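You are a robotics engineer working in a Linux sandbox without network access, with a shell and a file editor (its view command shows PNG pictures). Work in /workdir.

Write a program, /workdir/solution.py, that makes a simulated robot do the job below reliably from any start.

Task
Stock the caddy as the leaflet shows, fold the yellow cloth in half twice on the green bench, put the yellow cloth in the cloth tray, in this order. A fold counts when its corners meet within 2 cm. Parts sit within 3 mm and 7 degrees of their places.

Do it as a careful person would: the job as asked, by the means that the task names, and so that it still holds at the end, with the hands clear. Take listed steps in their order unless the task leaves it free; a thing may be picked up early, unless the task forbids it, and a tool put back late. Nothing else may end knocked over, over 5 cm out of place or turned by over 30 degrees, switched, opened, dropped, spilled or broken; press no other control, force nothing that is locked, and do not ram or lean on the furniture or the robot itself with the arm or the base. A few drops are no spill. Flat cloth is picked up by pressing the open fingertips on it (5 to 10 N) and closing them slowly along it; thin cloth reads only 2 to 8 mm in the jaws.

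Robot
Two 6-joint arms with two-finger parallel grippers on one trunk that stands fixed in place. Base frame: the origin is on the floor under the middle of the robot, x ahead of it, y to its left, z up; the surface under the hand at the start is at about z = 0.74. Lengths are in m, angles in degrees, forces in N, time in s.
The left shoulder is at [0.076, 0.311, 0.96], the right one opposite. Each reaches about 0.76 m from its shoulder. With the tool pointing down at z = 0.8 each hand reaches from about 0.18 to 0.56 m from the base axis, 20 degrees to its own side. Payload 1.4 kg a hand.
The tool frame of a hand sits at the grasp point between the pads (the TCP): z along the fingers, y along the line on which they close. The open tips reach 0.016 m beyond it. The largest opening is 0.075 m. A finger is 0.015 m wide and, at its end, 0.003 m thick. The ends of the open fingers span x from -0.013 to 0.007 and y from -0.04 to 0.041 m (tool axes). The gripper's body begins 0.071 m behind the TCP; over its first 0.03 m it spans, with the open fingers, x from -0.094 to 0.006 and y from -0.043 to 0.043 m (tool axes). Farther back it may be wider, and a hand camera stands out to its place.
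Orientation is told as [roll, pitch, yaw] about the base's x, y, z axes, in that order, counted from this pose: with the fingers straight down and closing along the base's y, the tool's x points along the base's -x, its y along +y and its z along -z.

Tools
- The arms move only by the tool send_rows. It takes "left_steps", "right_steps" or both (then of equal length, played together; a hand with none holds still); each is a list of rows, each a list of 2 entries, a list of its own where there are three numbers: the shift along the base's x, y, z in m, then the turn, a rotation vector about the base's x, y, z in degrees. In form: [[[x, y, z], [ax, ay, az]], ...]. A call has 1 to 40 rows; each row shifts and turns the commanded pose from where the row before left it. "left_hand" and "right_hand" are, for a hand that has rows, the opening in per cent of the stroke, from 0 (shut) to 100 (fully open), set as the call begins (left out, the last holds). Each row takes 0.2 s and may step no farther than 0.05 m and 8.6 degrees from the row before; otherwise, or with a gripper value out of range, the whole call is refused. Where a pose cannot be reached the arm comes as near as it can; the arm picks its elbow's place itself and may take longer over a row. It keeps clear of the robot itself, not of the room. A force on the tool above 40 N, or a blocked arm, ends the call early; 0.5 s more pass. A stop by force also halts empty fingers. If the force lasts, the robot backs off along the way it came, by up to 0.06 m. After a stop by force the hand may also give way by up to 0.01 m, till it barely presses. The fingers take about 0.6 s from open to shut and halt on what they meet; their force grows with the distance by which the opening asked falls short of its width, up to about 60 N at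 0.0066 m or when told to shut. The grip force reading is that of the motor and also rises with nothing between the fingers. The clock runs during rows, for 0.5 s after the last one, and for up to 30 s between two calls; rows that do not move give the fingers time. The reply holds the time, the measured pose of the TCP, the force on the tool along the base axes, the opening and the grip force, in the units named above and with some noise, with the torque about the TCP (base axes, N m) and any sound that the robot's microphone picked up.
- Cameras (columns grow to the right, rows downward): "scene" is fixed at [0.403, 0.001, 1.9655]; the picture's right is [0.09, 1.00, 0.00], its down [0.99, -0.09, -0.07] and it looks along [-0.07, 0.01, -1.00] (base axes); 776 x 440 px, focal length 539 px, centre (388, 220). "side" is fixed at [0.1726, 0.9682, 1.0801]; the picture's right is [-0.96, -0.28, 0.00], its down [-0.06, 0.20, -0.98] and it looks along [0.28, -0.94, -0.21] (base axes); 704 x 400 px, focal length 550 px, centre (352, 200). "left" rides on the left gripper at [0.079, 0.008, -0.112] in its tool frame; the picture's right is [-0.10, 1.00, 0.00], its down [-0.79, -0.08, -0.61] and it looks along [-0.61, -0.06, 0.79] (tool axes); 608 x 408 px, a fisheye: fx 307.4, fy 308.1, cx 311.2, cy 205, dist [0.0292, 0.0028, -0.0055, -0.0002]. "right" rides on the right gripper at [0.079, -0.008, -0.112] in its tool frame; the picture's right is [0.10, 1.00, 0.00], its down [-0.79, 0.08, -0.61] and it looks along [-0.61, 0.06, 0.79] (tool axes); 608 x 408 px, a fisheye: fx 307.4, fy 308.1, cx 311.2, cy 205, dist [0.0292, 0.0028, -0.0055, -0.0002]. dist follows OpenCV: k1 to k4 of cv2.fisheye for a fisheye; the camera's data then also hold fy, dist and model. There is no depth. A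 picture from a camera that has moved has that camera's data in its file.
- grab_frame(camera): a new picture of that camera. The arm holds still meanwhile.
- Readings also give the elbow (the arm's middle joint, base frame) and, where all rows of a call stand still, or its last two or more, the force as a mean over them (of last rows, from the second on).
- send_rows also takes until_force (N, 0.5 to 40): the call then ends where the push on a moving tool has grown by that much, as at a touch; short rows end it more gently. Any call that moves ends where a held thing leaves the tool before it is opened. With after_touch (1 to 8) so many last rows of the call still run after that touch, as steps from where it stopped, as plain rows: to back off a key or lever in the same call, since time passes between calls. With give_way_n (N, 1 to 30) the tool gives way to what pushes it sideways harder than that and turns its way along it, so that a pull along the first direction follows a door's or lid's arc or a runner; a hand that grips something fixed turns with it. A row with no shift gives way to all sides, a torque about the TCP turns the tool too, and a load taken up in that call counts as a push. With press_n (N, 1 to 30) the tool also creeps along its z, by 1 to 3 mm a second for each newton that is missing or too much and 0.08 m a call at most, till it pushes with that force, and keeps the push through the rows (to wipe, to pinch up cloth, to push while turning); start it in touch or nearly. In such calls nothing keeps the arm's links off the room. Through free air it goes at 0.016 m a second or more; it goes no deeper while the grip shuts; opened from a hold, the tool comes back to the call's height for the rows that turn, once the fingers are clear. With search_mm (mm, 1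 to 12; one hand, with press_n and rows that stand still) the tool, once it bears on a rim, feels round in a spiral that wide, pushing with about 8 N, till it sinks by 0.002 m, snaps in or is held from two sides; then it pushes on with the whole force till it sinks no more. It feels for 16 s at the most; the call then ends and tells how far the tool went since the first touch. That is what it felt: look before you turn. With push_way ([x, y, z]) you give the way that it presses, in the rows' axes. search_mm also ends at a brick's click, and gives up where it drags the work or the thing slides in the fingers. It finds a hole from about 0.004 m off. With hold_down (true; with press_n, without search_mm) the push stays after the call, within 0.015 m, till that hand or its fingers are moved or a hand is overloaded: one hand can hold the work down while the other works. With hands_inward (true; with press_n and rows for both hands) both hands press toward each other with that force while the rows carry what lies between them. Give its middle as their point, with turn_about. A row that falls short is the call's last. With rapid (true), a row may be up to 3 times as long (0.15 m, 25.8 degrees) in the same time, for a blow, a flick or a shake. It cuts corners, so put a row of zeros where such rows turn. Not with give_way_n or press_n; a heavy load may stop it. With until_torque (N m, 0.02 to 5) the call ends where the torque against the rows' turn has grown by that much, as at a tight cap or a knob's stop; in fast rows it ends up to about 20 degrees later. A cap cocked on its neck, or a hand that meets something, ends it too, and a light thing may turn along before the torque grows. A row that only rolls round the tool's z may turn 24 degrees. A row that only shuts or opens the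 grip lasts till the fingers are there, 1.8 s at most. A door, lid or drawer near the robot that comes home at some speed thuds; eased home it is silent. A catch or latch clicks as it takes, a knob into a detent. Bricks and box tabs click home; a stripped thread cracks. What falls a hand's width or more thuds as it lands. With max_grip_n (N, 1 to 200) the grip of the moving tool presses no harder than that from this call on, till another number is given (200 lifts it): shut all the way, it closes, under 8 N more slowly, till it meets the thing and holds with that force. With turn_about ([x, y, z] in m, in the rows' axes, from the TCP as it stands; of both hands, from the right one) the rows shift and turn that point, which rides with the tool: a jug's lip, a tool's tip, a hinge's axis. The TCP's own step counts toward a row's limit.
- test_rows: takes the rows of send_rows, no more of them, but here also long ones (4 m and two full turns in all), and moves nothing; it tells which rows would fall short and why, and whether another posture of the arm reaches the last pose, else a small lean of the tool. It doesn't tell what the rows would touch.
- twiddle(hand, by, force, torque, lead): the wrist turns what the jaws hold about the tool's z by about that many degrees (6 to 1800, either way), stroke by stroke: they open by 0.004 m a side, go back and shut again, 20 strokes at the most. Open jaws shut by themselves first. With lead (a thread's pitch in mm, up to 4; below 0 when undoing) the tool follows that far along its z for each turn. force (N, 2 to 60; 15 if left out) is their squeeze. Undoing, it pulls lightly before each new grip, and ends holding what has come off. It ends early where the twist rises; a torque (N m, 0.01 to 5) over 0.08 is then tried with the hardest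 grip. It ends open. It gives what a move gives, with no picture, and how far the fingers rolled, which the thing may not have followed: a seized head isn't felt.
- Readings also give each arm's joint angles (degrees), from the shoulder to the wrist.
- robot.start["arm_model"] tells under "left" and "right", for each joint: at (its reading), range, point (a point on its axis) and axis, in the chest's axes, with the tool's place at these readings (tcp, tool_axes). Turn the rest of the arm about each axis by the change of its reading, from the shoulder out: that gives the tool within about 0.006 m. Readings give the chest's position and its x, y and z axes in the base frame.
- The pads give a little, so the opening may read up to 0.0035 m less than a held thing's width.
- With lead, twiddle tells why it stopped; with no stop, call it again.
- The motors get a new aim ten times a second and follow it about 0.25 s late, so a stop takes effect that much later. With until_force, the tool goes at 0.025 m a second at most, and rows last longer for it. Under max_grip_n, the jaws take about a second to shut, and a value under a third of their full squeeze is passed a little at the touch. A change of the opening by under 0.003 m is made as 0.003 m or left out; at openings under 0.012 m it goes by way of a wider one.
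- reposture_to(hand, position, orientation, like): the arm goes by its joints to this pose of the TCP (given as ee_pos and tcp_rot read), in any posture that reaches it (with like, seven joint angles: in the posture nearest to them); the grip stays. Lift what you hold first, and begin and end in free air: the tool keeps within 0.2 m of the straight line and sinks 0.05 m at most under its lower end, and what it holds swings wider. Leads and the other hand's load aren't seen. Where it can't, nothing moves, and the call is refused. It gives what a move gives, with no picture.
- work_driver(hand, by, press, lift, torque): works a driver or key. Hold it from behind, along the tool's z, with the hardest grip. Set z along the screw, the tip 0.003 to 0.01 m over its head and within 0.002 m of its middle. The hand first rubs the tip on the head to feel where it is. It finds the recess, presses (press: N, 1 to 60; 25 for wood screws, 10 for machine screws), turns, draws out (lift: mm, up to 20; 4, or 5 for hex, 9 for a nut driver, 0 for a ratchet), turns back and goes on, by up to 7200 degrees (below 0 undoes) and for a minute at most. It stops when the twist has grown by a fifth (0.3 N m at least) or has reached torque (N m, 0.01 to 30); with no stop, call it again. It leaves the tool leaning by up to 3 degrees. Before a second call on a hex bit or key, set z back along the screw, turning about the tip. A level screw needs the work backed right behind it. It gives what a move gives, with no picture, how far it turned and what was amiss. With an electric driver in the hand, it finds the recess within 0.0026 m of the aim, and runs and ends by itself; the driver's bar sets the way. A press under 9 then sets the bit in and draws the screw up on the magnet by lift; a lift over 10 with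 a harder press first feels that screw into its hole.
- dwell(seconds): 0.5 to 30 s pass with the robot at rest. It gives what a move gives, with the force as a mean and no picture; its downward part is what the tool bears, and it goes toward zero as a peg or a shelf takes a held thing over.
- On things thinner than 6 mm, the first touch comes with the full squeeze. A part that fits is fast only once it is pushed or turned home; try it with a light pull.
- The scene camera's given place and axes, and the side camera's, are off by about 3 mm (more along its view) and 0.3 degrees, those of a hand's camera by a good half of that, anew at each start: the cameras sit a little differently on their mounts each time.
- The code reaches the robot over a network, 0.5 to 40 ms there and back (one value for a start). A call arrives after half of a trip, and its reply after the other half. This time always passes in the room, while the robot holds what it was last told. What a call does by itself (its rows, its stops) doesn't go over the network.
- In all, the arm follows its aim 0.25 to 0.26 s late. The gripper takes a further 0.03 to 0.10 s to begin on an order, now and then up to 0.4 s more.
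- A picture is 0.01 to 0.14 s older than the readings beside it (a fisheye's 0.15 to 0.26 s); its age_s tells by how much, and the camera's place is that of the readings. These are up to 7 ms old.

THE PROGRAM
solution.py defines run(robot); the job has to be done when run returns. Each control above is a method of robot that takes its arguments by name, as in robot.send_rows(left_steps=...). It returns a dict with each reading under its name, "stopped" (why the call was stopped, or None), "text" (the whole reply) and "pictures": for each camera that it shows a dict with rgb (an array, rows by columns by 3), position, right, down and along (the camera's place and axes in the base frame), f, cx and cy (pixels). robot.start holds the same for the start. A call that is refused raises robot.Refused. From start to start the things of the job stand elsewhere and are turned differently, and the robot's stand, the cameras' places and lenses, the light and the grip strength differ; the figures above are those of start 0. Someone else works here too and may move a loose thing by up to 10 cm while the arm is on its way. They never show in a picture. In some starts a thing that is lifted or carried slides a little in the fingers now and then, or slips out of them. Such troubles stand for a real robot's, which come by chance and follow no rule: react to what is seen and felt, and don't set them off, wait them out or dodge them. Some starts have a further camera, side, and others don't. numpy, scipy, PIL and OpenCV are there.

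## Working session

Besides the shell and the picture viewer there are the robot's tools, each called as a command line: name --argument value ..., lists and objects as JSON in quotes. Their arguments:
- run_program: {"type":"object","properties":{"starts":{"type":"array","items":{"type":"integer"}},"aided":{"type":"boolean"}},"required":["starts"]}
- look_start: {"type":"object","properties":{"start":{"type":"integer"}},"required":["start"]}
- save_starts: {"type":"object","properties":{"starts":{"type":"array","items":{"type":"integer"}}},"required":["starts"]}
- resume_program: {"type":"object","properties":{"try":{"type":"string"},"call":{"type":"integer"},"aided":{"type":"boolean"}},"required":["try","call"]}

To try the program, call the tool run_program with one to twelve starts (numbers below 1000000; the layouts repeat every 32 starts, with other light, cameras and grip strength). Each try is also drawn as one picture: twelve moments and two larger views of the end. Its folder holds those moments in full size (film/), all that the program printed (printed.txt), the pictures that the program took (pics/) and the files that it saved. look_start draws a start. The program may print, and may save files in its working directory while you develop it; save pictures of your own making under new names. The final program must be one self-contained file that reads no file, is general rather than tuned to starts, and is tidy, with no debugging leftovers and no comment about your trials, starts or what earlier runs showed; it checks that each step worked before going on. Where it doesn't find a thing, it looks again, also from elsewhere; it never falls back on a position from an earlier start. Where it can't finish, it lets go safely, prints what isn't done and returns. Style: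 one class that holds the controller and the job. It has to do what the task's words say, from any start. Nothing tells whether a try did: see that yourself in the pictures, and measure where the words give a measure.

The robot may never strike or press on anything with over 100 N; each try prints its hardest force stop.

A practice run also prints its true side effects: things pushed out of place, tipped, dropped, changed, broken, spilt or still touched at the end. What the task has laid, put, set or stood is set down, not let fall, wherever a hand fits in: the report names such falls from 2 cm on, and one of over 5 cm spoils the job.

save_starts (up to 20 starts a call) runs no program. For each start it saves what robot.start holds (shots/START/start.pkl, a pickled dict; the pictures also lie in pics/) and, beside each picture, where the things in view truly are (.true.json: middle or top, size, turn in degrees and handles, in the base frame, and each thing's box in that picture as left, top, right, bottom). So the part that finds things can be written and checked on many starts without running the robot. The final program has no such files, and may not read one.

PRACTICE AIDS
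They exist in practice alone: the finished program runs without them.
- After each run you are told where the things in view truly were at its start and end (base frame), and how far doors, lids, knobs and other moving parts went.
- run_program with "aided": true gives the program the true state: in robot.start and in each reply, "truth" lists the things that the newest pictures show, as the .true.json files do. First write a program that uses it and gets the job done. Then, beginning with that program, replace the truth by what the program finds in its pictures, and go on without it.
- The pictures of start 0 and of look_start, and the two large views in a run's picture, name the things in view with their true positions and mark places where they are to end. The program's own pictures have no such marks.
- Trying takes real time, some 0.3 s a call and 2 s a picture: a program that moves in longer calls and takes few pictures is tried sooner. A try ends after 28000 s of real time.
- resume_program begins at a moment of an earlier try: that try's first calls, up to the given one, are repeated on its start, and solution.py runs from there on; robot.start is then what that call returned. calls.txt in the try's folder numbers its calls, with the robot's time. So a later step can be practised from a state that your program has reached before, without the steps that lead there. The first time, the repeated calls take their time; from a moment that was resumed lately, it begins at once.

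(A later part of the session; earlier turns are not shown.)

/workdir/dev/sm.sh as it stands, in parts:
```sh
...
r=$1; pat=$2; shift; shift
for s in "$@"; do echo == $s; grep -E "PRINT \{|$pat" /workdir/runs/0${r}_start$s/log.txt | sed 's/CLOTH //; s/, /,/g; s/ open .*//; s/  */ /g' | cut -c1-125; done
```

```bash
cd /workdir; sed -n '/def slide_cloth/,/def stow/p' runs/017_start8/solution.py | head -170; grep -n "^P = " -A3 runs/017_start8/solution.py; sed -n '/def laying/,/def slide_cloth/p' runs/017_start8/solution.py | head -60
```

```text
    def slide_cloth(self, slide):
        self.grip({slide.hand: 0.07})
        self.travel({slide.hand: shifted(slide.tools[0], 0.03 * UP)})
        self.press({slide.hand: slide.tools[0]}, P["ft"])
        self.follow({slide.hand: [inverse(slide.hand, tool) for tool in slide.tools[1:]]}, pace=0.012,
                    push=(-P["ft"] * UP, TIP), pushing=True)
        self.rise([slide.hand])

    def pinch_fold(self, plan, corners):
        """Pinches the cloth at both ends of the fold. Each hand aims by the corners of the part next to it.

        On closing, both ends of that part must come in alike.
        """
        def goal(hand):
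            right, left = self.fold_ends(parts[hand])
            along = (norm(left - right) / 2 - P["inset"][plan.stage]) * (1 if hand == "left" else -1)
            grasp = plan.grasps[hand]
            return self.fold_frame(right, left) @ pose((plan.way * P["bias"][plan.stage], along, 0) - apply(grasp, TIP)) @ grasp

        def ends(hand, corners):
            corners = self.sight_cloth(hand, corners)
            return abs(apply(inv(self.frame(hand)), (corners[[1, 3]] + corners[[2, 0]]) / 2)[:, 1])

        opening = P["op"][plan.stage]
        inner = [corner + 0.09 * unit(other - corner) for corner, other in zip(corners, corners[::-1])]
        parts = {"left": np.array([*inner[3:1:-1], *corners[2:]]), "right": np.array([*corners[:2], *inner[1::-1]])}
        self.grip(dict.fromkeys(HANDS, opening))
        self.travel({hand: shifted(goal(hand), (0, side * 0.015, 0.07)) for hand, side in zip(HANDS, (1, -1))})
        for attempt in range(3):
            for hand in HANDS:
                parts[hand] = self.sight_cloth(hand, parts[hand], 0.03)
            self.press({hand: goal(hand) for hand in HANDS}, P["f"][plan.stage])
            before = {hand: ends(hand, parts[hand]) for hand in HANDS}
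            self.grip(dict.fromkeys(HANDS, 0), force=6, rows=12)
            soft = {hand: self.arms[hand].gap for hand in parts}
            self.grip(dict.fromkeys(HANDS, 0))
            good = True
            for hand, part in parts.items():
                come = before[hand] - ends(hand, part + 0.4 * opening * unit(part[1] - part[0]) * np.c_[[1, -1, -1, 1]])
                self.say("PINCH", hand, before[hand] * 1000, come * 1000, "soft %.1f firm %.1f" % (soft[hand] * 1000, self.arms[hand].gap * 1000), self.arms[hand].force)
                good &= abs(come[0] - come[1]) < 0.014 and come.sum() > 0.6 * opening and self.arms[hand].gap > 1.6 * MM
            self.cl("pinched")
            if good or plan.stage:
                return
            self.grip(dict.fromkeys(HANDS, opening), rows=4)
            self.rise(HANDS)
        raise RuntimeError("the fingers do not get hold of the cloth")

    def carry(self, frames, grasps, **options):
        self.follow({hand: [inverse(hand, frame @ grasp) for frame in frames] for hand, grasp in grasps.items()}, **options)

    def hang_and_lay(self, plan):
        """Lifts the pinched fold until the cloth hangs, lays it down as planned and lets go."""
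        right, left = (apply(self.frame(hand), TIP) * (1, 1, 0) + TABLE * UP for hand in HANDS[::-1])
        fold, half = self.fold_frame(right, left), SHEET / (2, 4)[plan.stage] - P["inset"][plan.stage]
        slack, taut = ({hand: shifted(plan.grasps[hand], (0, side * (half + stretch), 0) - apply(plan.grasps[hand], TIP))
                        for hand, side in zip(HANDS, (1, -1))} for stretch in (0, P["stretch"][plan.stage]))
        top = shifted(fold, (plan.path[0][2, 3] - TABLE) * UP)
        self.carry([shifted(fold, 0.015 * UP)], taut, pace=0.008)
        self.carry([blend(fold, top, share) for share in np.linspace(0.25, 1, 6)], taut, pace=0.025)
        self.cl("lifted", *HANDS)
        self.carry([blend(top, plan.path[0], share) for share in np.linspace(0.125, 1, 8)], taut, pace=0.025, settle=3)
        self.carry(plan.path, taut, pace=0.015)
        self.carry(plan.path[-1:], slack, pace=0.01)
        self.cl("laid", *HANDS)
        self.grip(dict.fromkeys(HANDS, 0.025), rows=3)
        self.rise(HANDS, 0.08)

    def fold(self):
        """Folds the cloth in half across its length, after sliding it to where that can be done."""
        for attempt in range(4):
            corners, cost = self.survey_cloth(), self.bench_cost()
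            self.cl("survey")
            if norm(corners[0] - corners[1]) < 0.75 * norm(corners[1] - corners[2]):
                corners = np.roll(corners, 1, 0)
            plan = self.plan_fold(corners, cost)
            right, left = self.fold_ends(corners)
            here = plan.strain + cost(plan.fold if plan.strain < np.inf else np.eye(4), (-0.1, 0.1), np.array((-0.5, 0.5)) * norm(left - right))
            self.say("HERE", plan.strain, here)
            if here < 9 + 3 * attempt:
                break
            slide = self.plan_slide(corners, cost)
            if slide.strain > here - 2:
                break
            self.say("SLIDE", slide.strain, slide.hand, slide.tools[0][:3, 3] * 1000, slide.tools[-1][:3, 3] * 1000)
            self.slide_cloth(slide)
        if plan.strain == np.inf:
            raise RuntimeError("there is no room to fold the cloth")
        self.say("PLAN", plan.strain, plan.path[-1][:3, 3] * 1000, plan.way)
        self.pinch_fold(plan, corners)
        self.hang_and_lay(plan)
        return plan

    def stow_cloth(self, spot):
744:P = dict(op=(0.045, 0.045), f=(7, 7), stretch=(0.015, 0.008), low=0.008, bias=(0.003, 0.003), inset=(0.014, 0.014), roll=0,
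745-         tilt=35, ft=5, at="free", r=0.065, close=0, op3=0.04, f3=7, over=0.02)
746-STILL = [[0.0] * 3] * 2
747-# Grasps as (the fingers' tilt against the item's axis in degrees, how far the TCP stays off that axis in mm).
    def laying(end, way, hang=HANG, trail=TRAIL):
        """A fold's poses from hanging to lying at end, with the cloth trailing toward way times its x."""
        return [end @ pose((way * trail * share, 0, P["low"] + (hang - P["low"]) * share)) for share in np.linspace(1, 0, 9)]

    def bench_cost(self):
        """A function that tells how badly the cloth would lie on a rectangle, given by a frame and its spans."""
        floor, things = room_map(self.overview, "bench", "yellow"), cKDTree(self.obstacles()[:, :2])

        def cost(frame, xs, ys):
            points = apply(frame, lattice(np.linspace(*xs, 9), np.linspace(*ys, 11), [0]))
            room = min(floor(points).min() + 0.01, things.query(points[:, :2])[0].min())
            return (max(0.015 - room, 0) / 0.007) ** 2

        return cost

    def plan_lay(self, fold, choices, ends, opening):
        """The easiest way to pinch a fold, with one of the choices of grasps for each hand, and lay it down.

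        ends lists (cost, way, poses of the fold as it is laid), cheapest first.
        """
        obstacles, best = self.obstacles(), Bag(strain=np.inf)
        choices = {hand: [(cost + strain_of(hand, shifted(fold, 6 * MM * UP) @ grasp, opening, obstacles), grasp)
                          for cost, grasp in options] for hand, options in choices.items()}
        least = sum(min(cost for cost, _ in options) for options in choices.values())
        for strain, way, path in ends:
            if strain + least >= best.strain:
                break
            grasps = {}
            for hand, options in choices.items():
                strains = [cost + sum(strain_of(hand, frame @ grasp, 0.02, obstacles) for frame in path[::4]) / 3
                           if cost < np.inf else cost for cost, grasp in options]
                strain, grasps[hand] = strain + min(strains), options[np.argmin(strains)][1]
            if strain < best.strain:
                best = Bag(strain=strain, fold=fold, grasps=grasps, path=path, way=way)
        return best

    def plan_fold(self, corners, cost):
        """The easiest way to fold the cloth where it lies, and lay it down near by."""
        right, left = self.fold_ends(corners)
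        fold, width, ends = self.fold_frame(right, left), norm(left - right), []
        stage = int(width < 0.75 * SHEET)
        for way, back, aside in itertools.product((1, -1), np.arange(0.03, 0.16, 0.03), np.arange(-0.04, 0.05, 0.02)):
            end = fold @ pose((-way * back, aside, 0))
            astray = norm(apply(end, (way * SHEET / 4, 0, 0))[:2] - ((0.43, -0.04), (0.4, -0.08))[stage])
            room = cost(end, (-way * 0.01, way * (TRAIL - 0.01)), (-width / 2, width / 2))
            ends.append((room + (astray / 0.08) ** 2, way, self.laying(end, way)))
        tilts = ((15, 22, 30, 38), (P["tilt"],))[stage]
        choices = {hand: [(((tilt - tilts[0]) / 20) ** 2, self.pinch_grasp(side * (width / 2 - P["inset"][stage]), -side * 90, tilt))
                          for tilt in tilts] for hand, side in zip(HANDS, (1, -1))}
        plan = self.plan_lay(fold, choices, sorted(ends, key=lambda option: option[0])[:12], 0.06)
        plan.stage = stage
        return plan

    def survey_cloth(self):
        """The corners of the cloth, anticlockwise from the near right one, as seen from above."""
        for _ in range(3):
            self.look_from_above()
            patch = cloth_patch(self.view)
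            if patch is not None:
                return corners_of(patch)
```

```bash
cd /workdir; for s in 8 9 11; do echo == $s; grep -E "PLAN|PINCH|CLOTH|PRINT" runs/017_start$s/log.txt | sed 's/CLOTH //; s/, /,/g; s/ open .*//; s/  */ /g' | cut -c1-130; done
```

```text
== 8
[4 7] start [[248,16,741],[247,-280,741],[542,-266,741],[544,1,741]] top 0.765
PRINT {'at': 'fold2','r': 0.02,'close': 0}
[20 42] survey [[248,16,741],[247,-280,741],[542,-266,741],[544,1,741]] top 0.765
[20 42] PLAN 3.6080781828906736 [481.1 -94.8 748. ] -1
[32 64] PINCH left [154.8 156.2] [14.9 12.7] soft 2.7 firm 2.2 [-0.8 1.8 12.9]
[33 64] PINCH right [154.3 141.5] [17.4 9.5] soft 2.9 firm 2.2 [-1.5 -0.5 9.7]
[34 64] pinched [[260,15,741],[264,-284,741],[523,-282,741],[522,16,741]] top 0.761
[45 79] PINCH left [156. 150.2] [21.2 24. ] soft 14.8 firm 2.2 [-1.3 -1. 11.7]
[46 79] PINCH right [156.8 137.3] [24.7 18.8] soft 4.0 firm 2.3 [-1.1 0.6 10.7]
[47 79] pinched [[268,16,741],[271,-283,741],[516,-282,741],[515,17,741]] top 0.76
[52 84] lifted [[378,6,779],[375,-286,791],[393,-288,782],[381,8,773]] top 0.923
[58 94] laid [[359,48,743],[369,-251,743],[373,-250,741],[359,49,741]] top 0.765
PRINT way -1
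[62 106] survey [[357,46,743],[370,-251,743],[373,-250,741],[357,47,741]] top 0.751
PRINT survey [0,-1] [-3,-1]
[70 126] survey [[247,-60,743],[460,-228,743],[461,-227,741],[246,-60,741]] top 0.768
PRINT survey [1,0] [-1,-1]
[78 144] survey [[218,-74,743],[489,-188,743],[489,-186,741],[217,-73,741]] top 0.75
PRINT survey [1,-1] [0,-2]
[78 144] PLAN 3.52375366035167 [468.1 -83.1 748. ] -1
[90 168] PINCH left [154.1 150.8] [22.6 19.4] soft 9.4 firm 3.1 [ 0.9 -0.6 12.4]
[91 168] PINCH right [147.7 142.1] [18.5 16.6] soft 5.2 firm 3.4 [-1.5 -0.7 10.1]
[92 168] pinched [[249,-92,743],[481,-175,743],[481,-174,741],[235,-76,741]] top 0.762
[97 173] lifted [[333,-134,804],[365,-138,779],[357,-134,773],[347,-119,774]] top 0.925
[103 182] laid [[336,-111,744],[340,-101,741],[327,-95,742],[326,-85,744]] top 0.767
PRINT way -1
[108 201] FOLD2 [[335,-111,743],[339,-101,741],[326,-94,742],[325,-84,744]] top 0.765
PRINT FOLD2 [[4,-14],[8,-4],[-5,4],[-6,14]] 29
[110 202] PLAN3 1.378478141067439 [ 462.8 -441.2 751.9] heading -0 tilt 0
[117 213] pressed [[336,-111,743],[339,-101,741],[326,-94,742],[325,-85,744]] top 0.762
[119 219] PINCH3 8.6 8.6
[121 219] pinched [[348,-115,746],[341,-102,741],[328,-96,742],[327,-86,744]] top 0.774
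== 9
[4 7] start [[313,149,741],[312,-147,741],[607,-133,741],[609,134,741]] top 0.765
PRINT {'at': 'fold2','r': 0.028,'close': 90}
[19 39] survey [[313,149,741],[312,-147,741],[607,-133,741],[609,134,741]] top 0.765
[19 39] PLAN 3.3069793894740984 [479. 1. 748.] -1
[31 61] PINCH left [152.8 144.3] [16.2 12.5] soft 2.5 firm 2.5 [-2.1 1.7 10.3]
[32 61] PINCH right [148.8 148. ] [11.7 17.5] soft 10.1 firm 2.5 [-1.5 -1.4 11.2]
[33 61] pinched [[331,152,741],[329,-148,741],[587,-151,741],[590,147,741]] top 0.764
[38 67] lifted [[459,147,770],[454,-148,772],[464,-146,773],[465,144,770]] top 0.92
[44 76] laid [[364,150,741],[357,-149,741],[366,-148,741],[370,149,741]] top 0.762
PRINT way -1
[49 90] survey [[364,150,741],[357,-149,741],[366,-148,741],[370,149,741]] top 0.754
PRINT survey [-6,1] [-9,-1]
[57 112] survey [[252,-63,741],[549,-96,741],[550,-88,741],[253,-57,741]] top 0.754
PRINT survey [-1,-6] [-1,-8]
[57 112] PLAN 3.2546006939137646 [453.2 -32.3 748. ] -1
[68 134] PINCH left [155. 153.2] [22.7 17.3] soft 4.1 firm 4.1 [-1.8 1.4 11.3]
[69 134] PINCH right [154.5 154.2] [24.7 18.2] soft 9.9 firm 3.7 [-1.9 -1.6 12.7]
[70 134] pinched [[273,-70,741],[524,-87,741],[535,-79,741],[274,-64,741]] top 0.76
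[75 140] lifted [[392,-73,780],[415,-75,791],[414,-71,775],[396,-75,776]] top 0.925
[81 150] laid [[325,-85,742],[367,-90,741],[336,-76,741],[327,-82,741]] top 0.766
PRINT way -1
[86 163] FOLD2 [[317,-80,742],[361,-88,742],[329,-72,741],[320,-78,741]] top 0.769
PRINT FOLD2 [[-15,0],[29,-8],[-3,8],[-12,2]] 45
[88 164] PLAN3 1.184030872198511 [ 360. -324.8 751.8] heading 90 tilt 0
[95 175] pressed [[317,-81,742],[361,-88,742],[329,-73,741],[320,-78,741]] top 0.772
[97 181] PINCH3 20.5 9.0
[99 181] pinched [[324,-80,742],[364,-90,742],[333,-74,741],[324,-79,741]] top 0.778
[102 186] lifted [[404,-8,758],[413,-63,764],[378,-11,741],[381,-12,743]] top 0.922
[105 190] over [[401,-164,764],[363,-190,760],[457,-110,741],[454,-113,743]] top 0.921
[108 194] laid [[398,-187,762],[358,-213,750],[473,-131,741],[460,-130,757]] top 0.786
[112 201] TRAY [[399,-185,762],[357,-212,749],[473,-129,741],[460,-129,755]] top 0.785
PRINT TRAY [[-23,-21],[-65,-48],[51,35],[38,35]] 143
== 11
[4 6] start [[244,96,741],[198,-196,741],[492,-227,741],[535,37,741]] top 0.765
PRINT {'at': 'open2','r': 0.02,'close': 0,'tilt': 40}
[20 43] survey [[244,96,741],[198,-196,741],[492,-227,741],[535,37,741]] top 0.765
[20 43] PLAN 2.849318738587904 [487.6 -50.6 748. ] -1
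[31 64] PINCH left [151.8 147.3] [15.7 12.2] soft 7.6 firm 2.3 [ 1.9 0. 11.3]
[32 64] PINCH right [153.8 146. ] [16. 12.2] soft 10.3 firm 2.7 [-1.2 0.3 12.8]
[33 64] pinched [[259,96,741],[213,-200,741],[472,-234,741],[515,56,741]] top 0.764
[38 70] lifted [[382,74,775],[333,-216,775],[345,-214,775],[385,71,774]] top 0.923
[44 80] laid [[378,114,743],[339,-182,742],[345,-179,741],[385,114,741]] top 0.761
PRINT way -1
[49 95] survey [[378,114,743],[339,-182,742],[345,-179,741],[384,114,741]] top 0.753
PRINT survey [-6,0] [-6,-3]
[57 117] survey [[537,75,743],[254,-13,742],[258,-17,741],[539,71,741]] top 0.757
PRINT survey [-2,4] [-4,4]
[57 117] PLAN 4.473116510972046 [448.4 -43.6 748. ] -1
[69 140] PINCH left [137.5 141.9] [17.4 16.5] soft 9.9 firm 2.7 [-0.4 -0.1 8.7]
[70 140] PINCH right [152.8 132.3] [17.3 23.5] soft 3.8 firm 3.8 [-0.8 -0.9 10.8]
[71 140] pinched [[523,70,743],[272,-9,743],[274,-11,741],[526,66,741]] top 0.762
[76 146] lifted [[406,49,790],[393,30,789],[389,-52,741],[432,-15,741]] top 0.936
[82 156] laid [[323,0,741],[313,-33,741],[296,-119,741],[315,-94,741]] top 0.77
PRINT way -1
[87 169] FOLD2 [[323,2,741],[309,-33,741],[289,-117,741],[311,-92,741]] top 0.771
PRINT FOLD2 [[15,62],[1,27],[-19,-57],[3,-32]] 124
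[89 170] PLAN3 1.898138626053087 [ 375.5 -356. 751.9] heading 180 tilt 20
[96 180] pressed [[323,2,741],[308,-33,741],[289,-119,741],[311,-92,740]] top 0.771
[98 186] PINCH3 3.4 3.4
[100 186] pinched [[323,2,741],[312,-54,741],[302,-125,746],[317,-97,740]] top 0.771
[103 191] lifted [[332,-2,741],[372,-48,922],[358,-91,937],[318,-85,741]] top 0.952
[106 196] over [[643,-192,741],[529,-305,916],[505,-338,940],[530,-237,777]] top 0.954
[109 201] laid [[643,-214,746],[407,-298,747],[349,-353,753],[529,-237,773]] top 0.79
[113 207] TRAY [[644,-214,745],[414,-288,745],[347,-352,754],[529,-237,773]] top 0.789
PRINT TRAY [[160,59],[-70,-15],[-136,-79],[46,36]] 328
```

```bash
cd /workdir; cat dev/armarm.py | head -60; grep -nE "^HANG|^TRAIL|HANG, TRAIL" runs/017_start8/solution.py; sed -n '/def fold_ends/,/def laying/p;/def plan_slide/,/def slide_cloth/p' runs/017_start8/solution.py | head -90; python -c "import mujoco" ; which gcc cc g++ clang; python -c "import numba"
```

```text
from ov import *;import re
from scipy.spatial.distance import cdist
np.set_printoptions(precision=0,suppress=True,linewidth=200)
R=pickle.load(open('../runs/015_start0/arms.pkl','rb'));log=load('15:0');n=0
for k,kw,r in log:
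    if k not in('state','start'): n+=1
    if n==17 and k=='send_rows': q0={h:inverse(h,read_tool(r,h)) for h in HANDS}
def balls(h,q):
    t,ax,j=chain(h,q)
    return np.r_[np.linspace(j[2],j[3],5),[j[4]],apply(t,[[-.044,0,-.12],[-.045,0,-.08],[-.02,0,-.03],[0,0,0],[.079,0,-.112]]),[j[4]+.04*unit(j[4]-j[3])]]
bad=[];ok=[]
for P,t in R:
    for h,o in(HANDS,HANDS[::-1]):
        m=re.search(h+r' hand would fall short: rows? (\d+)',t);k=int(m[1])-4 if m else 99
        if k<=0: continue
        for i,p in enumerate(P[h][:k+1]):
            d=cdist(balls(h,inverse(h,p)),balls(o,q0[o]))
            (bad if i==k else ok).append(d)
bad,ok=np.array(bad),np.array(ok);print(len(bad),len(ok))
from scipy.optimize import minimize
def m(D,r): return (D-r[:,None]-r).min((1,2))
r=minimize(lambda r:(m(bad,r)**2).mean()*5+(np.minimum(m(ok,r),0)**2).sum()/len(bad)+1e-3*((r-.05)**2).sum(),np.full(12,.055),method='Powell').x
print(r*1000,np.sort(m(bad,r))*1000,np.sort(m(ok,r))[:10]*1000)
print(q0)
for P,t in R[:14]:
    m=re.search(r'(\w+) hand would fall short: rows? (\d+)',t);k=int(m[2])-4 if m else 28
    d=cdist(balls('left',inverse('left',P['left'][k])),balls('right',inverse('right',P['right'][k])))
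    print(m and m[1],k,round(d.min()*1000),np.unravel_index(d.argmin(),d.shape),P['left'][k][:3,3]*1000,P['right'][k][:3,3]*1000)
742:SHEET, HANG, TRAIL, INSET = 0.296, 0.17, 0.18, 0.02
    def fold_ends(corners):
        return corners[:2].mean(0), corners[2:].mean(0)

    @staticmethod
    def pinch_grasp(along, heading, tilt):
        """A tool's pose in a fold's frame, with the fingertips on the fold."""
        return pose((0, along, 0), leaning(heading * DEG, tilt * DEG)) @ pose(-TIP)

    @staticmethod
    def laying(end, way, hang=HANG, trail=TRAIL):
    def plan_slide(self, corners, cost):
        """The best way to draw and turn the cloth to where both hands can fold it, as a hand and its poses."""
        right, left = self.fold_ends(corners)
        start, width, options = self.fold_frame(right, left), norm(left - right), []
        yaw, spans = bearing(start[:, 0]), ((-SHEET / 2, SHEET / 2), (-width / 2, width / 2))
        spins = {-yaw, -yaw + np.pi * np.sign(yaw) * (abs(yaw) > 1), 0.0 if abs(yaw) < 0.5 else -yaw}
        for dx, dy, spin in itertools.product(np.arange(-0.16, 0.09, 0.02), np.arange(-0.1, 0.13, 0.02), spins):
            end = shifted(start, (dx, dy, 0)) @ pose(rotation=rot_z(spin))
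            room = cost(end, *spans) + 0.3 * cost(blend(start, end, 0.6), *spans) + (np.hypot(dx, dy) / 0.12) ** 2
            options.append((room + (norm(end[:2, 3] - (0.42, -0.02)) / 0.1) ** 2, room, end))
        obstacles, best = self.obstacles(), Bag(strain=np.inf)
        for _, strain, end in sorted(options, key=lambda option: option[0])[:14]:
            moved = apply(end @ inv(start), corners)
            strain += self.plan_fold(moved if end[0, 0] > 0 else np.roll(moved, 2, 0), cost).strain
            backs = (0.1, 0.05) if width > 0.75 * SHEET else (0,)
            for hand, back, heading, tilt in itertools.product(HANDS, backs, range(0, 360, 45), (0, 10, 20, 30)):
                if strain < best.strain:
                    grasp = pose((-back, 0, 0)) @ self.pinch_grasp(0, heading, tilt)
                    tools = [blend(start, end, share) @ grasp for share in np.linspace(0, 1, 9)]
                    total = strain + tilt / 30 + (backs[0] - back) * 10 + 0.3 * sum(
                        strain_of(hand, shifted(tool, 6 * MM * UP), STROKE, obstacles) for tool in tools[::4])
                    if total < best.strain:
                        best = Bag(strain=total, hand=hand, tools=tools)
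        return best

    def slide_cloth(self, slide):
which: no gcc in (/usr/local/sbin:/usr/local/bin:/usr/sbin:/usr/bin:/sbin:/bin)
which: no cc in (/usr/local/sbin:/usr/local/bin:/usr/sbin:/usr/bin:/sbin:/bin)
which: no g++ in (/usr/local/sbin:/usr/local/bin:/usr/sbin:/usr/bin:/sbin:/bin)
which: no clang in (/usr/local/sbin:/usr/local/bin:/usr/sbin:/usr/bin:/sbin:/bin)
Traceback (most recent call last):
  File "<string>", line 1, in <module>
    import numba
ModuleNotFoundError: No module named 'numba'
```

```bash
cd /workdir; wc -l src/*.py dev/*.py | tail -40; cat src/build.sh; cat src/a_geometry.py
```

```text
    46 dev/dbg.py
    26 dev/e1.py
    29 dev/e2.py
    60 dev/e3.py
    56 dev/expbase.py
    34 dev/geo.py
    31 dev/kin.py
    20 dev/lay.py
  1586 dev/main.py
     4 dev/mk.py
     6 dev/mk21.py
    57 dev/models0.py
    15 dev/mont.py
    30 dev/ov.py
    11 dev/ovm.py
    17 dev/pv.py
    45 dev/r1.py
    20 dev/show.py
    30 dev/snap23.py
  1706 dev/sol23.py
    36 dev/t1.py
    10 dev/t_cl.py
    27 dev/t_cplan.py
    17 dev/t_det.py
    18 dev/t_far.py
     7 dev/t_map.py
    19 dev/t_plan.py
    24 dev/tones.py
    26 dev/tones2.py
    14 dev/tones3.py
     1 dev/v_.py
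     4 dev/var.py
    95 dev/vis0.py
    34 dev/x1.py
    22 dev/x2.py
    90 dev/x3.py
    19 dev/x4.py
    45 dev/x5.py
    13 dev/yawchk.py
  6163 total
#!/bin/bash
cd /workdir/src; cat a_*.py b_*.py $(ls c_*.py d_*.py e_*.py f_*.py 2>/dev/null) > ../dev/main.py
cat ../dev/main.py $(for f in "$@"; do echo ../dev/$f; done) > ../solution.py
"""Stock the caddy, fold the yellow cloth in half twice and lay it in the cloth tray.

The things are found by their colours and located by fitting their edges in the pictures.
One Kalman filter holds their places together with the errors of the arms and cameras, so
every picture also calibrates the arm that took it. Lengths are in m and angles in radians,
except in the tables of shapes, which are in mm.
"""
import itertools
from types import SimpleNamespace as Bag

import cv2
import numpy as np
from numpy.linalg import inv, norm
from scipy.spatial import cKDTree
from scipy.spatial.transform import Rotation

MM = 0.001
DEG = np.pi / 180
TABLE = 0.74
CELL = 4 * MM
UP = np.array([0.0, 0.0, 1.0])
HANDS = ("left", "right")


# ---------------------------------------------------------------- poses

def rot_x(angle):
    c, s = np.cos(angle), np.sin(angle)
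    return np.array([[1, 0, 0], [0, c, -s], [0, s, c]])


def rot_y(angle):
    c, s = np.cos(angle), np.sin(angle)
    return np.array([[c, 0, s], [0, 1, 0], [-s, 0, c]])


def rot_z(angle):
    c, s = np.cos(angle), np.sin(angle)
    return np.array([[c, -s, 0], [s, c, 0], [0, 0, 1]])


def turn(vector):
    return cv2.Rodrigues(np.asarray(vector, float))[0]


def turn_vector(matrix):
    return Rotation.from_matrix(matrix).as_rotvec()


def pose(position=(0, 0, 0), rotation=np.eye(3)):
    frame = np.eye(4)
    frame[:3, :3], frame[:3, 3] = rotation, position
    return frame


def apply(frame, points):
    return np.asarray(points) @ frame[:3, :3].T + frame[:3, 3]


def shifted(frame, shift):
    return pose(shift) @ frame


def nudge(twist):
    return pose(twist[:3], turn(twist[3:]))


def difference(start, end):
    """The twist, in the axes of start, that nudges start onto end."""
    step = inv(start) @ end
    return np.r_[step[:3, 3], turn_vector(step[:3, :3])]


def blend(start, end, share):
    return start @ nudge(share * difference(start, end))


def unit(vector):
    return vector / np.maximum(norm(vector, axis=-1, keepdims=True), 1e-9)


def bearing(vector):
    return np.arctan2(vector[1], vector[0])


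def heading_vector(angle):
    return np.array([np.cos(angle), np.sin(angle), 0.0])


def wrap(angle, period=2 * np.pi):
    return (angle + period / 2) % period - period / 2


def lattice(*axes):
    return np.stack(np.meshgrid(*axes, indexing="ij"), -1).reshape(-1, len(axes))


# ---------------------------------------------------------------- the arms

SHOULDER = {"left": np.array([0.06, 0.3, 0.96]), "right": np.array([0.06, -0.3, 0.96])}
SHOULDER_LINK, UPPER_ARM, FOREARM, WRIST_LINK = 0.02, 0.264, (0.245, 0.06), 0.0739
WRIST_TO_TCP = np.array([0.044, 0.0, 0.1663])
FINGERS_DOWN = np.diag([-1.0, 1.0, -1.0])
JOINT_LOW = np.array([-140, -80, -66, -84, -84, -114]) * DEG
JOINT_HIGH = np.array([140, 114, 82, 84, 84, 114]) * DEG
JOINT_LAG = np.array([0.25, 0.65, 0.45, 0.45, 0.35, 0.3]) * DEG
JOINT_STIFFNESS = np.array([80.0, 80.0, 80.0, 10.0, 10.0, 10.0])
STROKE = 0.075
FINGER_TIP = 0.016


def chain(hand, q):
    """The tool's pose, and each joint's axis and a point on it."""
    base = rot_z(q[0])
    pitch = base @ rot_y(q[1] + q[2] + q[3])
    shoulder = SHOULDER[hand] + SHOULDER_LINK * base[:, 0]
    elbow = shoulder + UPPER_ARM * (base @ rot_y(q[1]))[:, 2]
    knuckle = elbow + base @ rot_y(q[1] + q[2]) @ (FOREARM[0], 0, FOREARM[1])
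    wrist = knuckle + WRIST_LINK * pitch[:, 0]
    rotation = pitch @ rot_z(q[4]) @ rot_x(q[5]) @ rot_y(np.pi / 2)
    axes = [UP, base[:, 1], base[:, 1], base[:, 1], pitch[:, 2], rotation[:, 2]]
    points = [SHOULDER[hand], shoulder, elbow, knuckle, wrist, wrist]
    return pose(wrist + rotation @ WRIST_TO_TCP, rotation), np.array(axes), np.array(points)


def forward(hand, q):
    return chain(hand, q)[0]


def levers(hand, q, point):
    """How a point that rides with the tool moves with each joint, one row a joint."""
    tool, axes, points = chain(hand, q)
    return np.cross(axes, apply(tool, point) - points)


def inverse(hand, tool):
    """The joint angles for a pose; out of reach, those of a pose near it with a joint at its limit."""
    wrist = apply(tool, -WRIST_TO_TCP) - SHOULDER[hand]
    azimuth = bearing(wrist)
    r = rot_z(-azimuth) @ tool[:3, :3] @ rot_y(-np.pi / 2)
    pitch = np.arctan2(-r[2, 0], r[0, 0])
    out = norm(wrist[:2]) - SHOULDER_LINK - WRIST_LINK * np.cos(pitch)
    up = wrist[2] + WRIST_LINK * np.sin(pitch)
    fore, crook = np.hypot(*FOREARM), np.arctan2(*FOREARM)
    bend = np.arccos(np.clip((out ** 2 + up ** 2 - UPPER_ARM ** 2 - fore ** 2) / (2 * UPPER_ARM * fore), -1, 1))
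    elbow = np.clip(bend - crook, JOINT_LOW[2], JOINT_HIGH[2])
    shoulder = np.arctan2(out, up) - np.arctan2(fore * np.sin(elbow + crook), UPPER_ARM + fore * np.cos(elbow + crook))
    return np.clip([azimuth, shoulder, elbow, wrap(pitch - shoulder - elbow), np.arcsin(np.clip(r[1, 0], -1, 1)),
                    np.arctan2(-r[1, 2], r[1, 1])], JOINT_LOW, JOINT_HIGH)


def joint_margin(q):
    return min((q - JOINT_LOW).min(), (JOINT_HIGH - q).min())


def leaning(heading, tilt):
    """The tool's axes with the fingers leaning from straight down toward a heading."""
    return rot_z(heading) @ rot_y(-tilt) @ FINGERS_DOWN


def read_tool(reply, hand):
    angles = Rotation.from_euler("xyz", reply[hand + "_tcp_rot"], degrees=True)
    return pose(reply[hand + "_ee_pos"], angles.as_matrix() @ FINGERS_DOWN)


def row_between(start, end):
    return np.array([end[:3, 3] - start[:3, 3], turn_vector(end[:3, :3] @ start[:3, :3].T) / DEG])


def straight(hand, start, end, count=None):
    """Joint angles along the straight way between two poses."""
    count = count or int(norm(end[:3, 3] - start[:3, 3]) / 0.03) + 1
    return [inverse(hand, blend(start, end, k / count)) for k in range(1, count + 1)]


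# The gripper in its tool frame, in mm: a finger as (z, back edge, thickness), the rest as boxes.
FINGER = np.array([[-66, -97, 25], [-55, -97, 25], [-45, -78, 23], [-30, -52, 17], [-10, -35, 9], [16, -13, 3]])
FINGER_FRONT = 7
HAND_BOXES = np.array([[[-97, -50, -108], [7, 50, -64]],
                       [[-80, -36, -215], [-8, 36, -108]],
                       [[7, -19, -135], [91, 19, -100]]])
HAND_CAMERA = np.array([0.079, 0.0, -0.112])


def hand_distance(points, opening):
    """Distance from the gripper of points given in its tool frame."""
    points = points / MM
    x, y, z = points[..., 0], abs(points[..., 1]) - opening / MM / 2, points[..., 2]
    back, thickness = (np.interp(z, FINGER[:, 0], FINGER[:, k]) for k in (1, 2))
    gaps = [np.stack([np.maximum(0.75 * (back - x), x - FINGER_FRONT), np.maximum(-y, y - thickness),
                      np.maximum(FINGER[0, 0] - z, z - FINGER[-1, 0])], -1)]
    gaps += [np.maximum(low - points, points - high) for low, high in HAND_BOXES]
    gaps = np.array(gaps)
    return (norm(np.maximum(gaps, 0), axis=-1) + np.minimum(gaps.max(-1), 0)).min(0) * MM


def body_margin(hand, tool):
    """How far the hand's camera and fingers stay outside the zone round the robot's own body."""
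    margins = []
    for point, keep_off in ((apply(tool, HAND_CAMERA), 0.0), (tool[:3, 3], -0.02)):
        margins += [max(point[0] - 0.195, point[2] - 0.935) - keep_off,
                    norm(point[:2] - SHOULDER[hand][:2]) - 0.115, norm(point[:2]) - 0.17]
    return min(margins)


def hand_hulls(opening):
    """Corners of convex pieces that together cover the gripper, in its tool frame."""
    hulls = [lattice(*box.T) for box in HAND_BOXES]
    for side, k in itertools.product((-1, 1), range(len(FINGER) - 1)):
        hulls.append(np.array([[x, side * (opening / MM / 2 + y), z] for z, back, thickness in FINGER[k:k + 2]
                               for x in (back, FINGER_FRONT) for y in (0, thickness)]))
    return [hull * MM for hull in hulls]


HAND_CORNERS = np.concatenate(hand_hulls(0.05))


def strain_of(hand, tool, opening, obstacles):
    """How awkward a pose of a hand is; infinite if it is out of reach or too tight."""
    heights = apply(tool, HAND_CORNERS)[:, 2] - TABLE
    if heights.min() < 2 * MM or body_margin(hand, tool) < 0:
        return np.inf
    q = inverse(hand, tool)
    margin = min(joint_margin(q), joint_margin(inverse(hand, shifted(tool, 0.04 * UP))))
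    if margin < 1.5 * DEG:
        return np.inf
    near = obstacles[norm(obstacles - tool[:3, 3], axis=1) < 0.2]
    room = min(hand_distance(apply(inv(tool), near), opening).min(initial=1), heights[:8 * len(HAND_BOXES)].min())
    if room < MM:
        return np.inf
    sight = np.linspace(apply(tool, HAND_CAMERA), tool[:3, 3] - 0.03 * UP, 12)[:-2]
    blocked = norm(near[:, None] - sight, axis=2).min(initial=1) < 12 * MM
    return (10 * MM / room) ** 2 + (8 * DEG / margin) ** 2 + blocked + norm(q[4:]) ** 2 / 2


def arm_hulls(hand, q, opening):
    """Corners of convex pieces that together cover an arm, in the base frame."""
    tool, _, joints = chain(hand, q)
    cube = lattice(*[(-0.04, 0.04)] * 3) @ rot_z(q[0]).T
    return ([apply(tool, hull) for hull in hand_hulls(opening)]
            + [np.r_[start + cube, end + cube] for start, end in zip(joints[1:4], joints[2:5])])


# ---------------------------------------------------------------- the things

def solid(profile, at=(0, 0), half=None, bore=None, marks=None):
    """An upright solid from its (radius, height) profile: round, or a box grown by the radius.

    marks lists the profile's corners that show as lines even where they are not on the outline.
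    """
    return Bag(profile=np.array(profile) * MM, at=np.array(at) * MM, marks=marks,
               half=None if half is None else np.array(half) * MM, bore=None if bore is None else bore * MM)


def distance(shape, points):
    """Roughly the signed distance of points from a shape, which is a list of solids."""
    nearest = np.full(points.shape[:-1], np.inf)
    for part in shape:
        x, y, z = points[..., 0] - part.at[0], points[..., 1] - part.at[1], points[..., 2]
        r = np.hypot(x, y) if part.half is None else np.maximum(abs(x) - part.half[0], abs(y) - part.half[1])
        side = r - np.interp(z, part.profile[:, 1], part.profile[:, 0])
        if part.bore is not None:
            side = np.maximum(side, part.bore - r)
        ends = np.maximum(part.profile[0, 1] - z, z - part.profile[-1, 1])
        nearest = np.minimum(nearest, np.maximum(side, ends))
    return nearest


def midpoints(start, end, step):
    count = max(1, round(norm(end - start) / step))
    return start + (np.arange(count)[:, None] + 0.5) / count * (end - start)


def loop(part, radius, height, step):
    """Points round a solid at one height, and the level directions that point out of it."""
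    if part.half is None:
        count = max(4, round(2 * np.pi * radius / step))
        angles = 2 * np.pi * np.arange(count) / count
        out = np.c_[np.cos(angles), np.sin(angles)]
        points = radius * out
    else:
        corners = np.array([[1, 1], [-1, 1], [-1, -1], [1, -1]]) * (part.half + radius)
        sides = [midpoints(corners[k - 1], corners[k], step) for k in range(4)]
        out = np.repeat([[1, 0], [0, 1], [-1, 0], [0, -1]], [len(side) for side in sides], 0)
        points = np.concatenate(sides)
    return np.c_[points + part.at, np.full(len(points), height)], np.c_[out, np.zeros(len(out))]


def skin(shape, step):
    """Evenly spread points on a shape's outside, and their normals."""
    points, normals = [], []
    for part in shape:
        inner = part.bore if part.bore is not None else 0.0 if part.half is None else -part.half.min()
        outline = np.r_[part.profile, [[inner, part.profile[-1, 1]]]]
        for start, end in zip(outline, outline[1:]):
            outward, upward = unit(end - start)[::-1] * (1, -1)
            for radius, height in midpoints(start, end, step):
                ring, out = loop(part, radius, height, step)
                points.append(ring)
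                normals.append(outward * out + upward * UP)
    points, normals = np.concatenate(points), np.concatenate(normals)
    bare = distance(shape, points + 0.5 * MM * normals) > 0
    return points[bare], normals[bare]


def edges(shape, eye, step):
    """Points on the creases, marks and outlines of a shape as seen from eye, and their directions."""
    points, directions = [], []

    def add_line(start, end):
        points.append(midpoints(start, end, step))
        directions.append(np.tile(unit(end - start), (len(points[-1]), 1)))

    for part in shape:
        low, high = part.profile[0, 1], part.profile[-1, 1]
        toward = eye[:2] - part.at
        slopes = np.diff(np.r_[[[0, low]], part.profile, [[0, high]]], axis=0)
        bores = [] if part.bore is None else [(part.bore, low), (part.bore, high)]
        for k, (radius, height) in enumerate([*part.profile, *bores]):
            ring, out = loop(part, radius, height, step)
            if part.marks is not None and k not in part.marks:
                before, after = (rise * (out[:, :2] @ toward - radius) - run * (eye[2] - height)
                                 for run, rise in slopes[k:k + 2])
                ring, out = ring[before * after < 0], out[before * after < 0]
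            points.append(ring)
            directions.append(np.cross(UP, out))
        for (r0, z0), (r1, z1) in zip(part.profile, part.profile[1:]):
            if part.half is not None:
                for sign in lattice((-1, 1), (-1, 1)):
                    add_line(np.r_[part.at + sign * (part.half + r0), z0], np.r_[part.at + sign * (part.half + r1), z1])
            elif z1 - z0 > MM:
                cosine = (r0 + (r1 - r0) * (eye[2] - z0) / (z1 - z0)) / max(norm(toward), 1e-9)
                for side in (-1, 1) if abs(cosine) < 1 else ():
                    out = heading_vector(bearing(toward) + side * np.arccos(cosine))
                    add_line(np.r_[part.at, z0] + r0 * out, np.r_[part.at, z1] + r1 * out)
    return np.concatenate(points), np.concatenate(directions)


def hidden(points, eye, bodies):
    """Which points lie behind any of the bodies, each a (kind, pose), as seen from eye."""
    rays = unit(eye - points)
    steps = np.r_[np.arange(1.2, 40, 1.2), np.arange(40, 200, 3)] * MM
    covered = np.zeros(len(points), bool)
    for kind, frame in bodies:
        offset = apply(frame, kind.middle) - points
        passing = norm(offset - rays * np.maximum((offset * rays).sum(1, keepdims=True), 0), axis=1)
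        near = np.flatnonzero((passing < kind.reach) & ~covered)
        probes = apply(inv(frame), points[near, None] + steps[:, None] * rays[near, None])
        covered[near] = (distance(kind.shape, probes.astype(np.float32)) < -0.25 * MM).any(1)
    return covered


def kind_of(shape, paint, step=5 * MM, squeeze=25, **more):
    """A kind of thing. paint lists (colour, lowest, highest) bands of its surface, the telling one first."""
    points, normals = skin(shape, step)
    low, high = points.min(0), points.max(0)
    bands = [(colour, (points[:, 2] >= start * MM) & (points[:, 2] <= end * MM)) for colour, start, end in paint]
    return Bag(shape=shape, points=points, normals=normals, bands=bands, middle=(low + high) / 2,
               reach=norm(high - low) / 2 + step, height=high[2], round=shape[0].half is None,
               half=np.maximum(high, -low)[:2], squeeze=squeeze, **more)


FLOOR, RIM, WALL = 10.5, 33.5, 3
ITEMS = {
    "tissue pack": kind_of(
        [solid([(0, 0), (0, 70)], half=(9.9, 25.9))],
        [("blue", 0, 71)], socket=(60, 30), holds=(54, 60, 66)),
    "dropper bottle": kind_of(
        [solid([(14.2, 0), (15.8, 2), (15.8, 25), (15.8, 50.5), (8.3, 63.5)], marks=(2, 3)),
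         solid([(9.6, 63.5), (9.6, 77.5)], marks=(0,)), solid([(4.9, 77.5), (4.9, 95)], marks=())],
        [("brown", 51, 63), ("murky", 0, 24), ("label", 26, 49), ("black", 64, 96)], socket=(0, 30), holds=(47, 52)),
    "air blower": kind_of(
        [solid([(18.5, 0), (21.3, 2.7), (21.3, 50.7), (18.7, 62.8), (7.8, 74.6)], marks=()),
         solid([(5.4, 74.6), (1.7, 115)], marks=(0,))],
        [("red", 0, 73)], squeeze=10, socket=(-66, 30), holds=(49, 54)),
    "finger cot jar": kind_of(
        [solid([(18.8, 0), (18.8, 49)], marks=()), solid([(19.8, 49), (19.8, 60)])],
        [("orange", 50, 61), ("label", 0, 48)], socket=(60, -34.3), holds=(50, 56)),
    "swab tube": kind_of(
        [solid([(10.8, 0), (10.8, 63)], marks=()), solid([(11.8, 63), (11.8, 78)])],
        [("green", 64, 79), ("label", 38, 60)], step=4 * MM, socket=(0, -34.3), holds=(67, 73)),
    "inspection torch": kind_of(
        [solid([(8.7, 0), (8.7, 53.6)], marks=()), solid([(10.5, 53.6), (10.5, 70)])],
        [("purple", 0, 52), ("white", 69.5, 71)], step=4 * MM, socket=(-66, -34.3), holds=(58, 65)),
}
LEAFLET_STEPS = (("tissue pack", "dropper bottle", "air blower"), ("finger cot jar", "swab tube", "inspection torch"))
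BORES = {"dropper bottle": 17.3, "air blower": 22.7, "finger cot jar": 20.2, "swab tube": 12.2, "inspection torch": 10.1}
CADDY = kind_of(
    [solid([(0, 0), (0, FLOOR)], half=(97.8, 63.6)),
     solid([(WALL, FLOOR), (WALL, RIM)], ITEMS["tissue pack"].socket, half=(11.2, 27.2), bore=0),
     *(solid([(bore + WALL, FLOOR), (bore + WALL, RIM)], ITEMS[name].socket, bore=bore) for name, bore in BORES.items())],
    [("grey", 0, 40)], step=9 * MM)
TRAY = kind_of(
    [solid([(0, 0), (0, 4)], half=(104, 104), marks=()), solid([(5, 0), (5, 22)], half=(104, 104), bore=0)],
    [("white", 0, 30)], step=16 * MM)
KINDS = {"caddy": CADDY, "tray": TRAY, **ITEMS}
```

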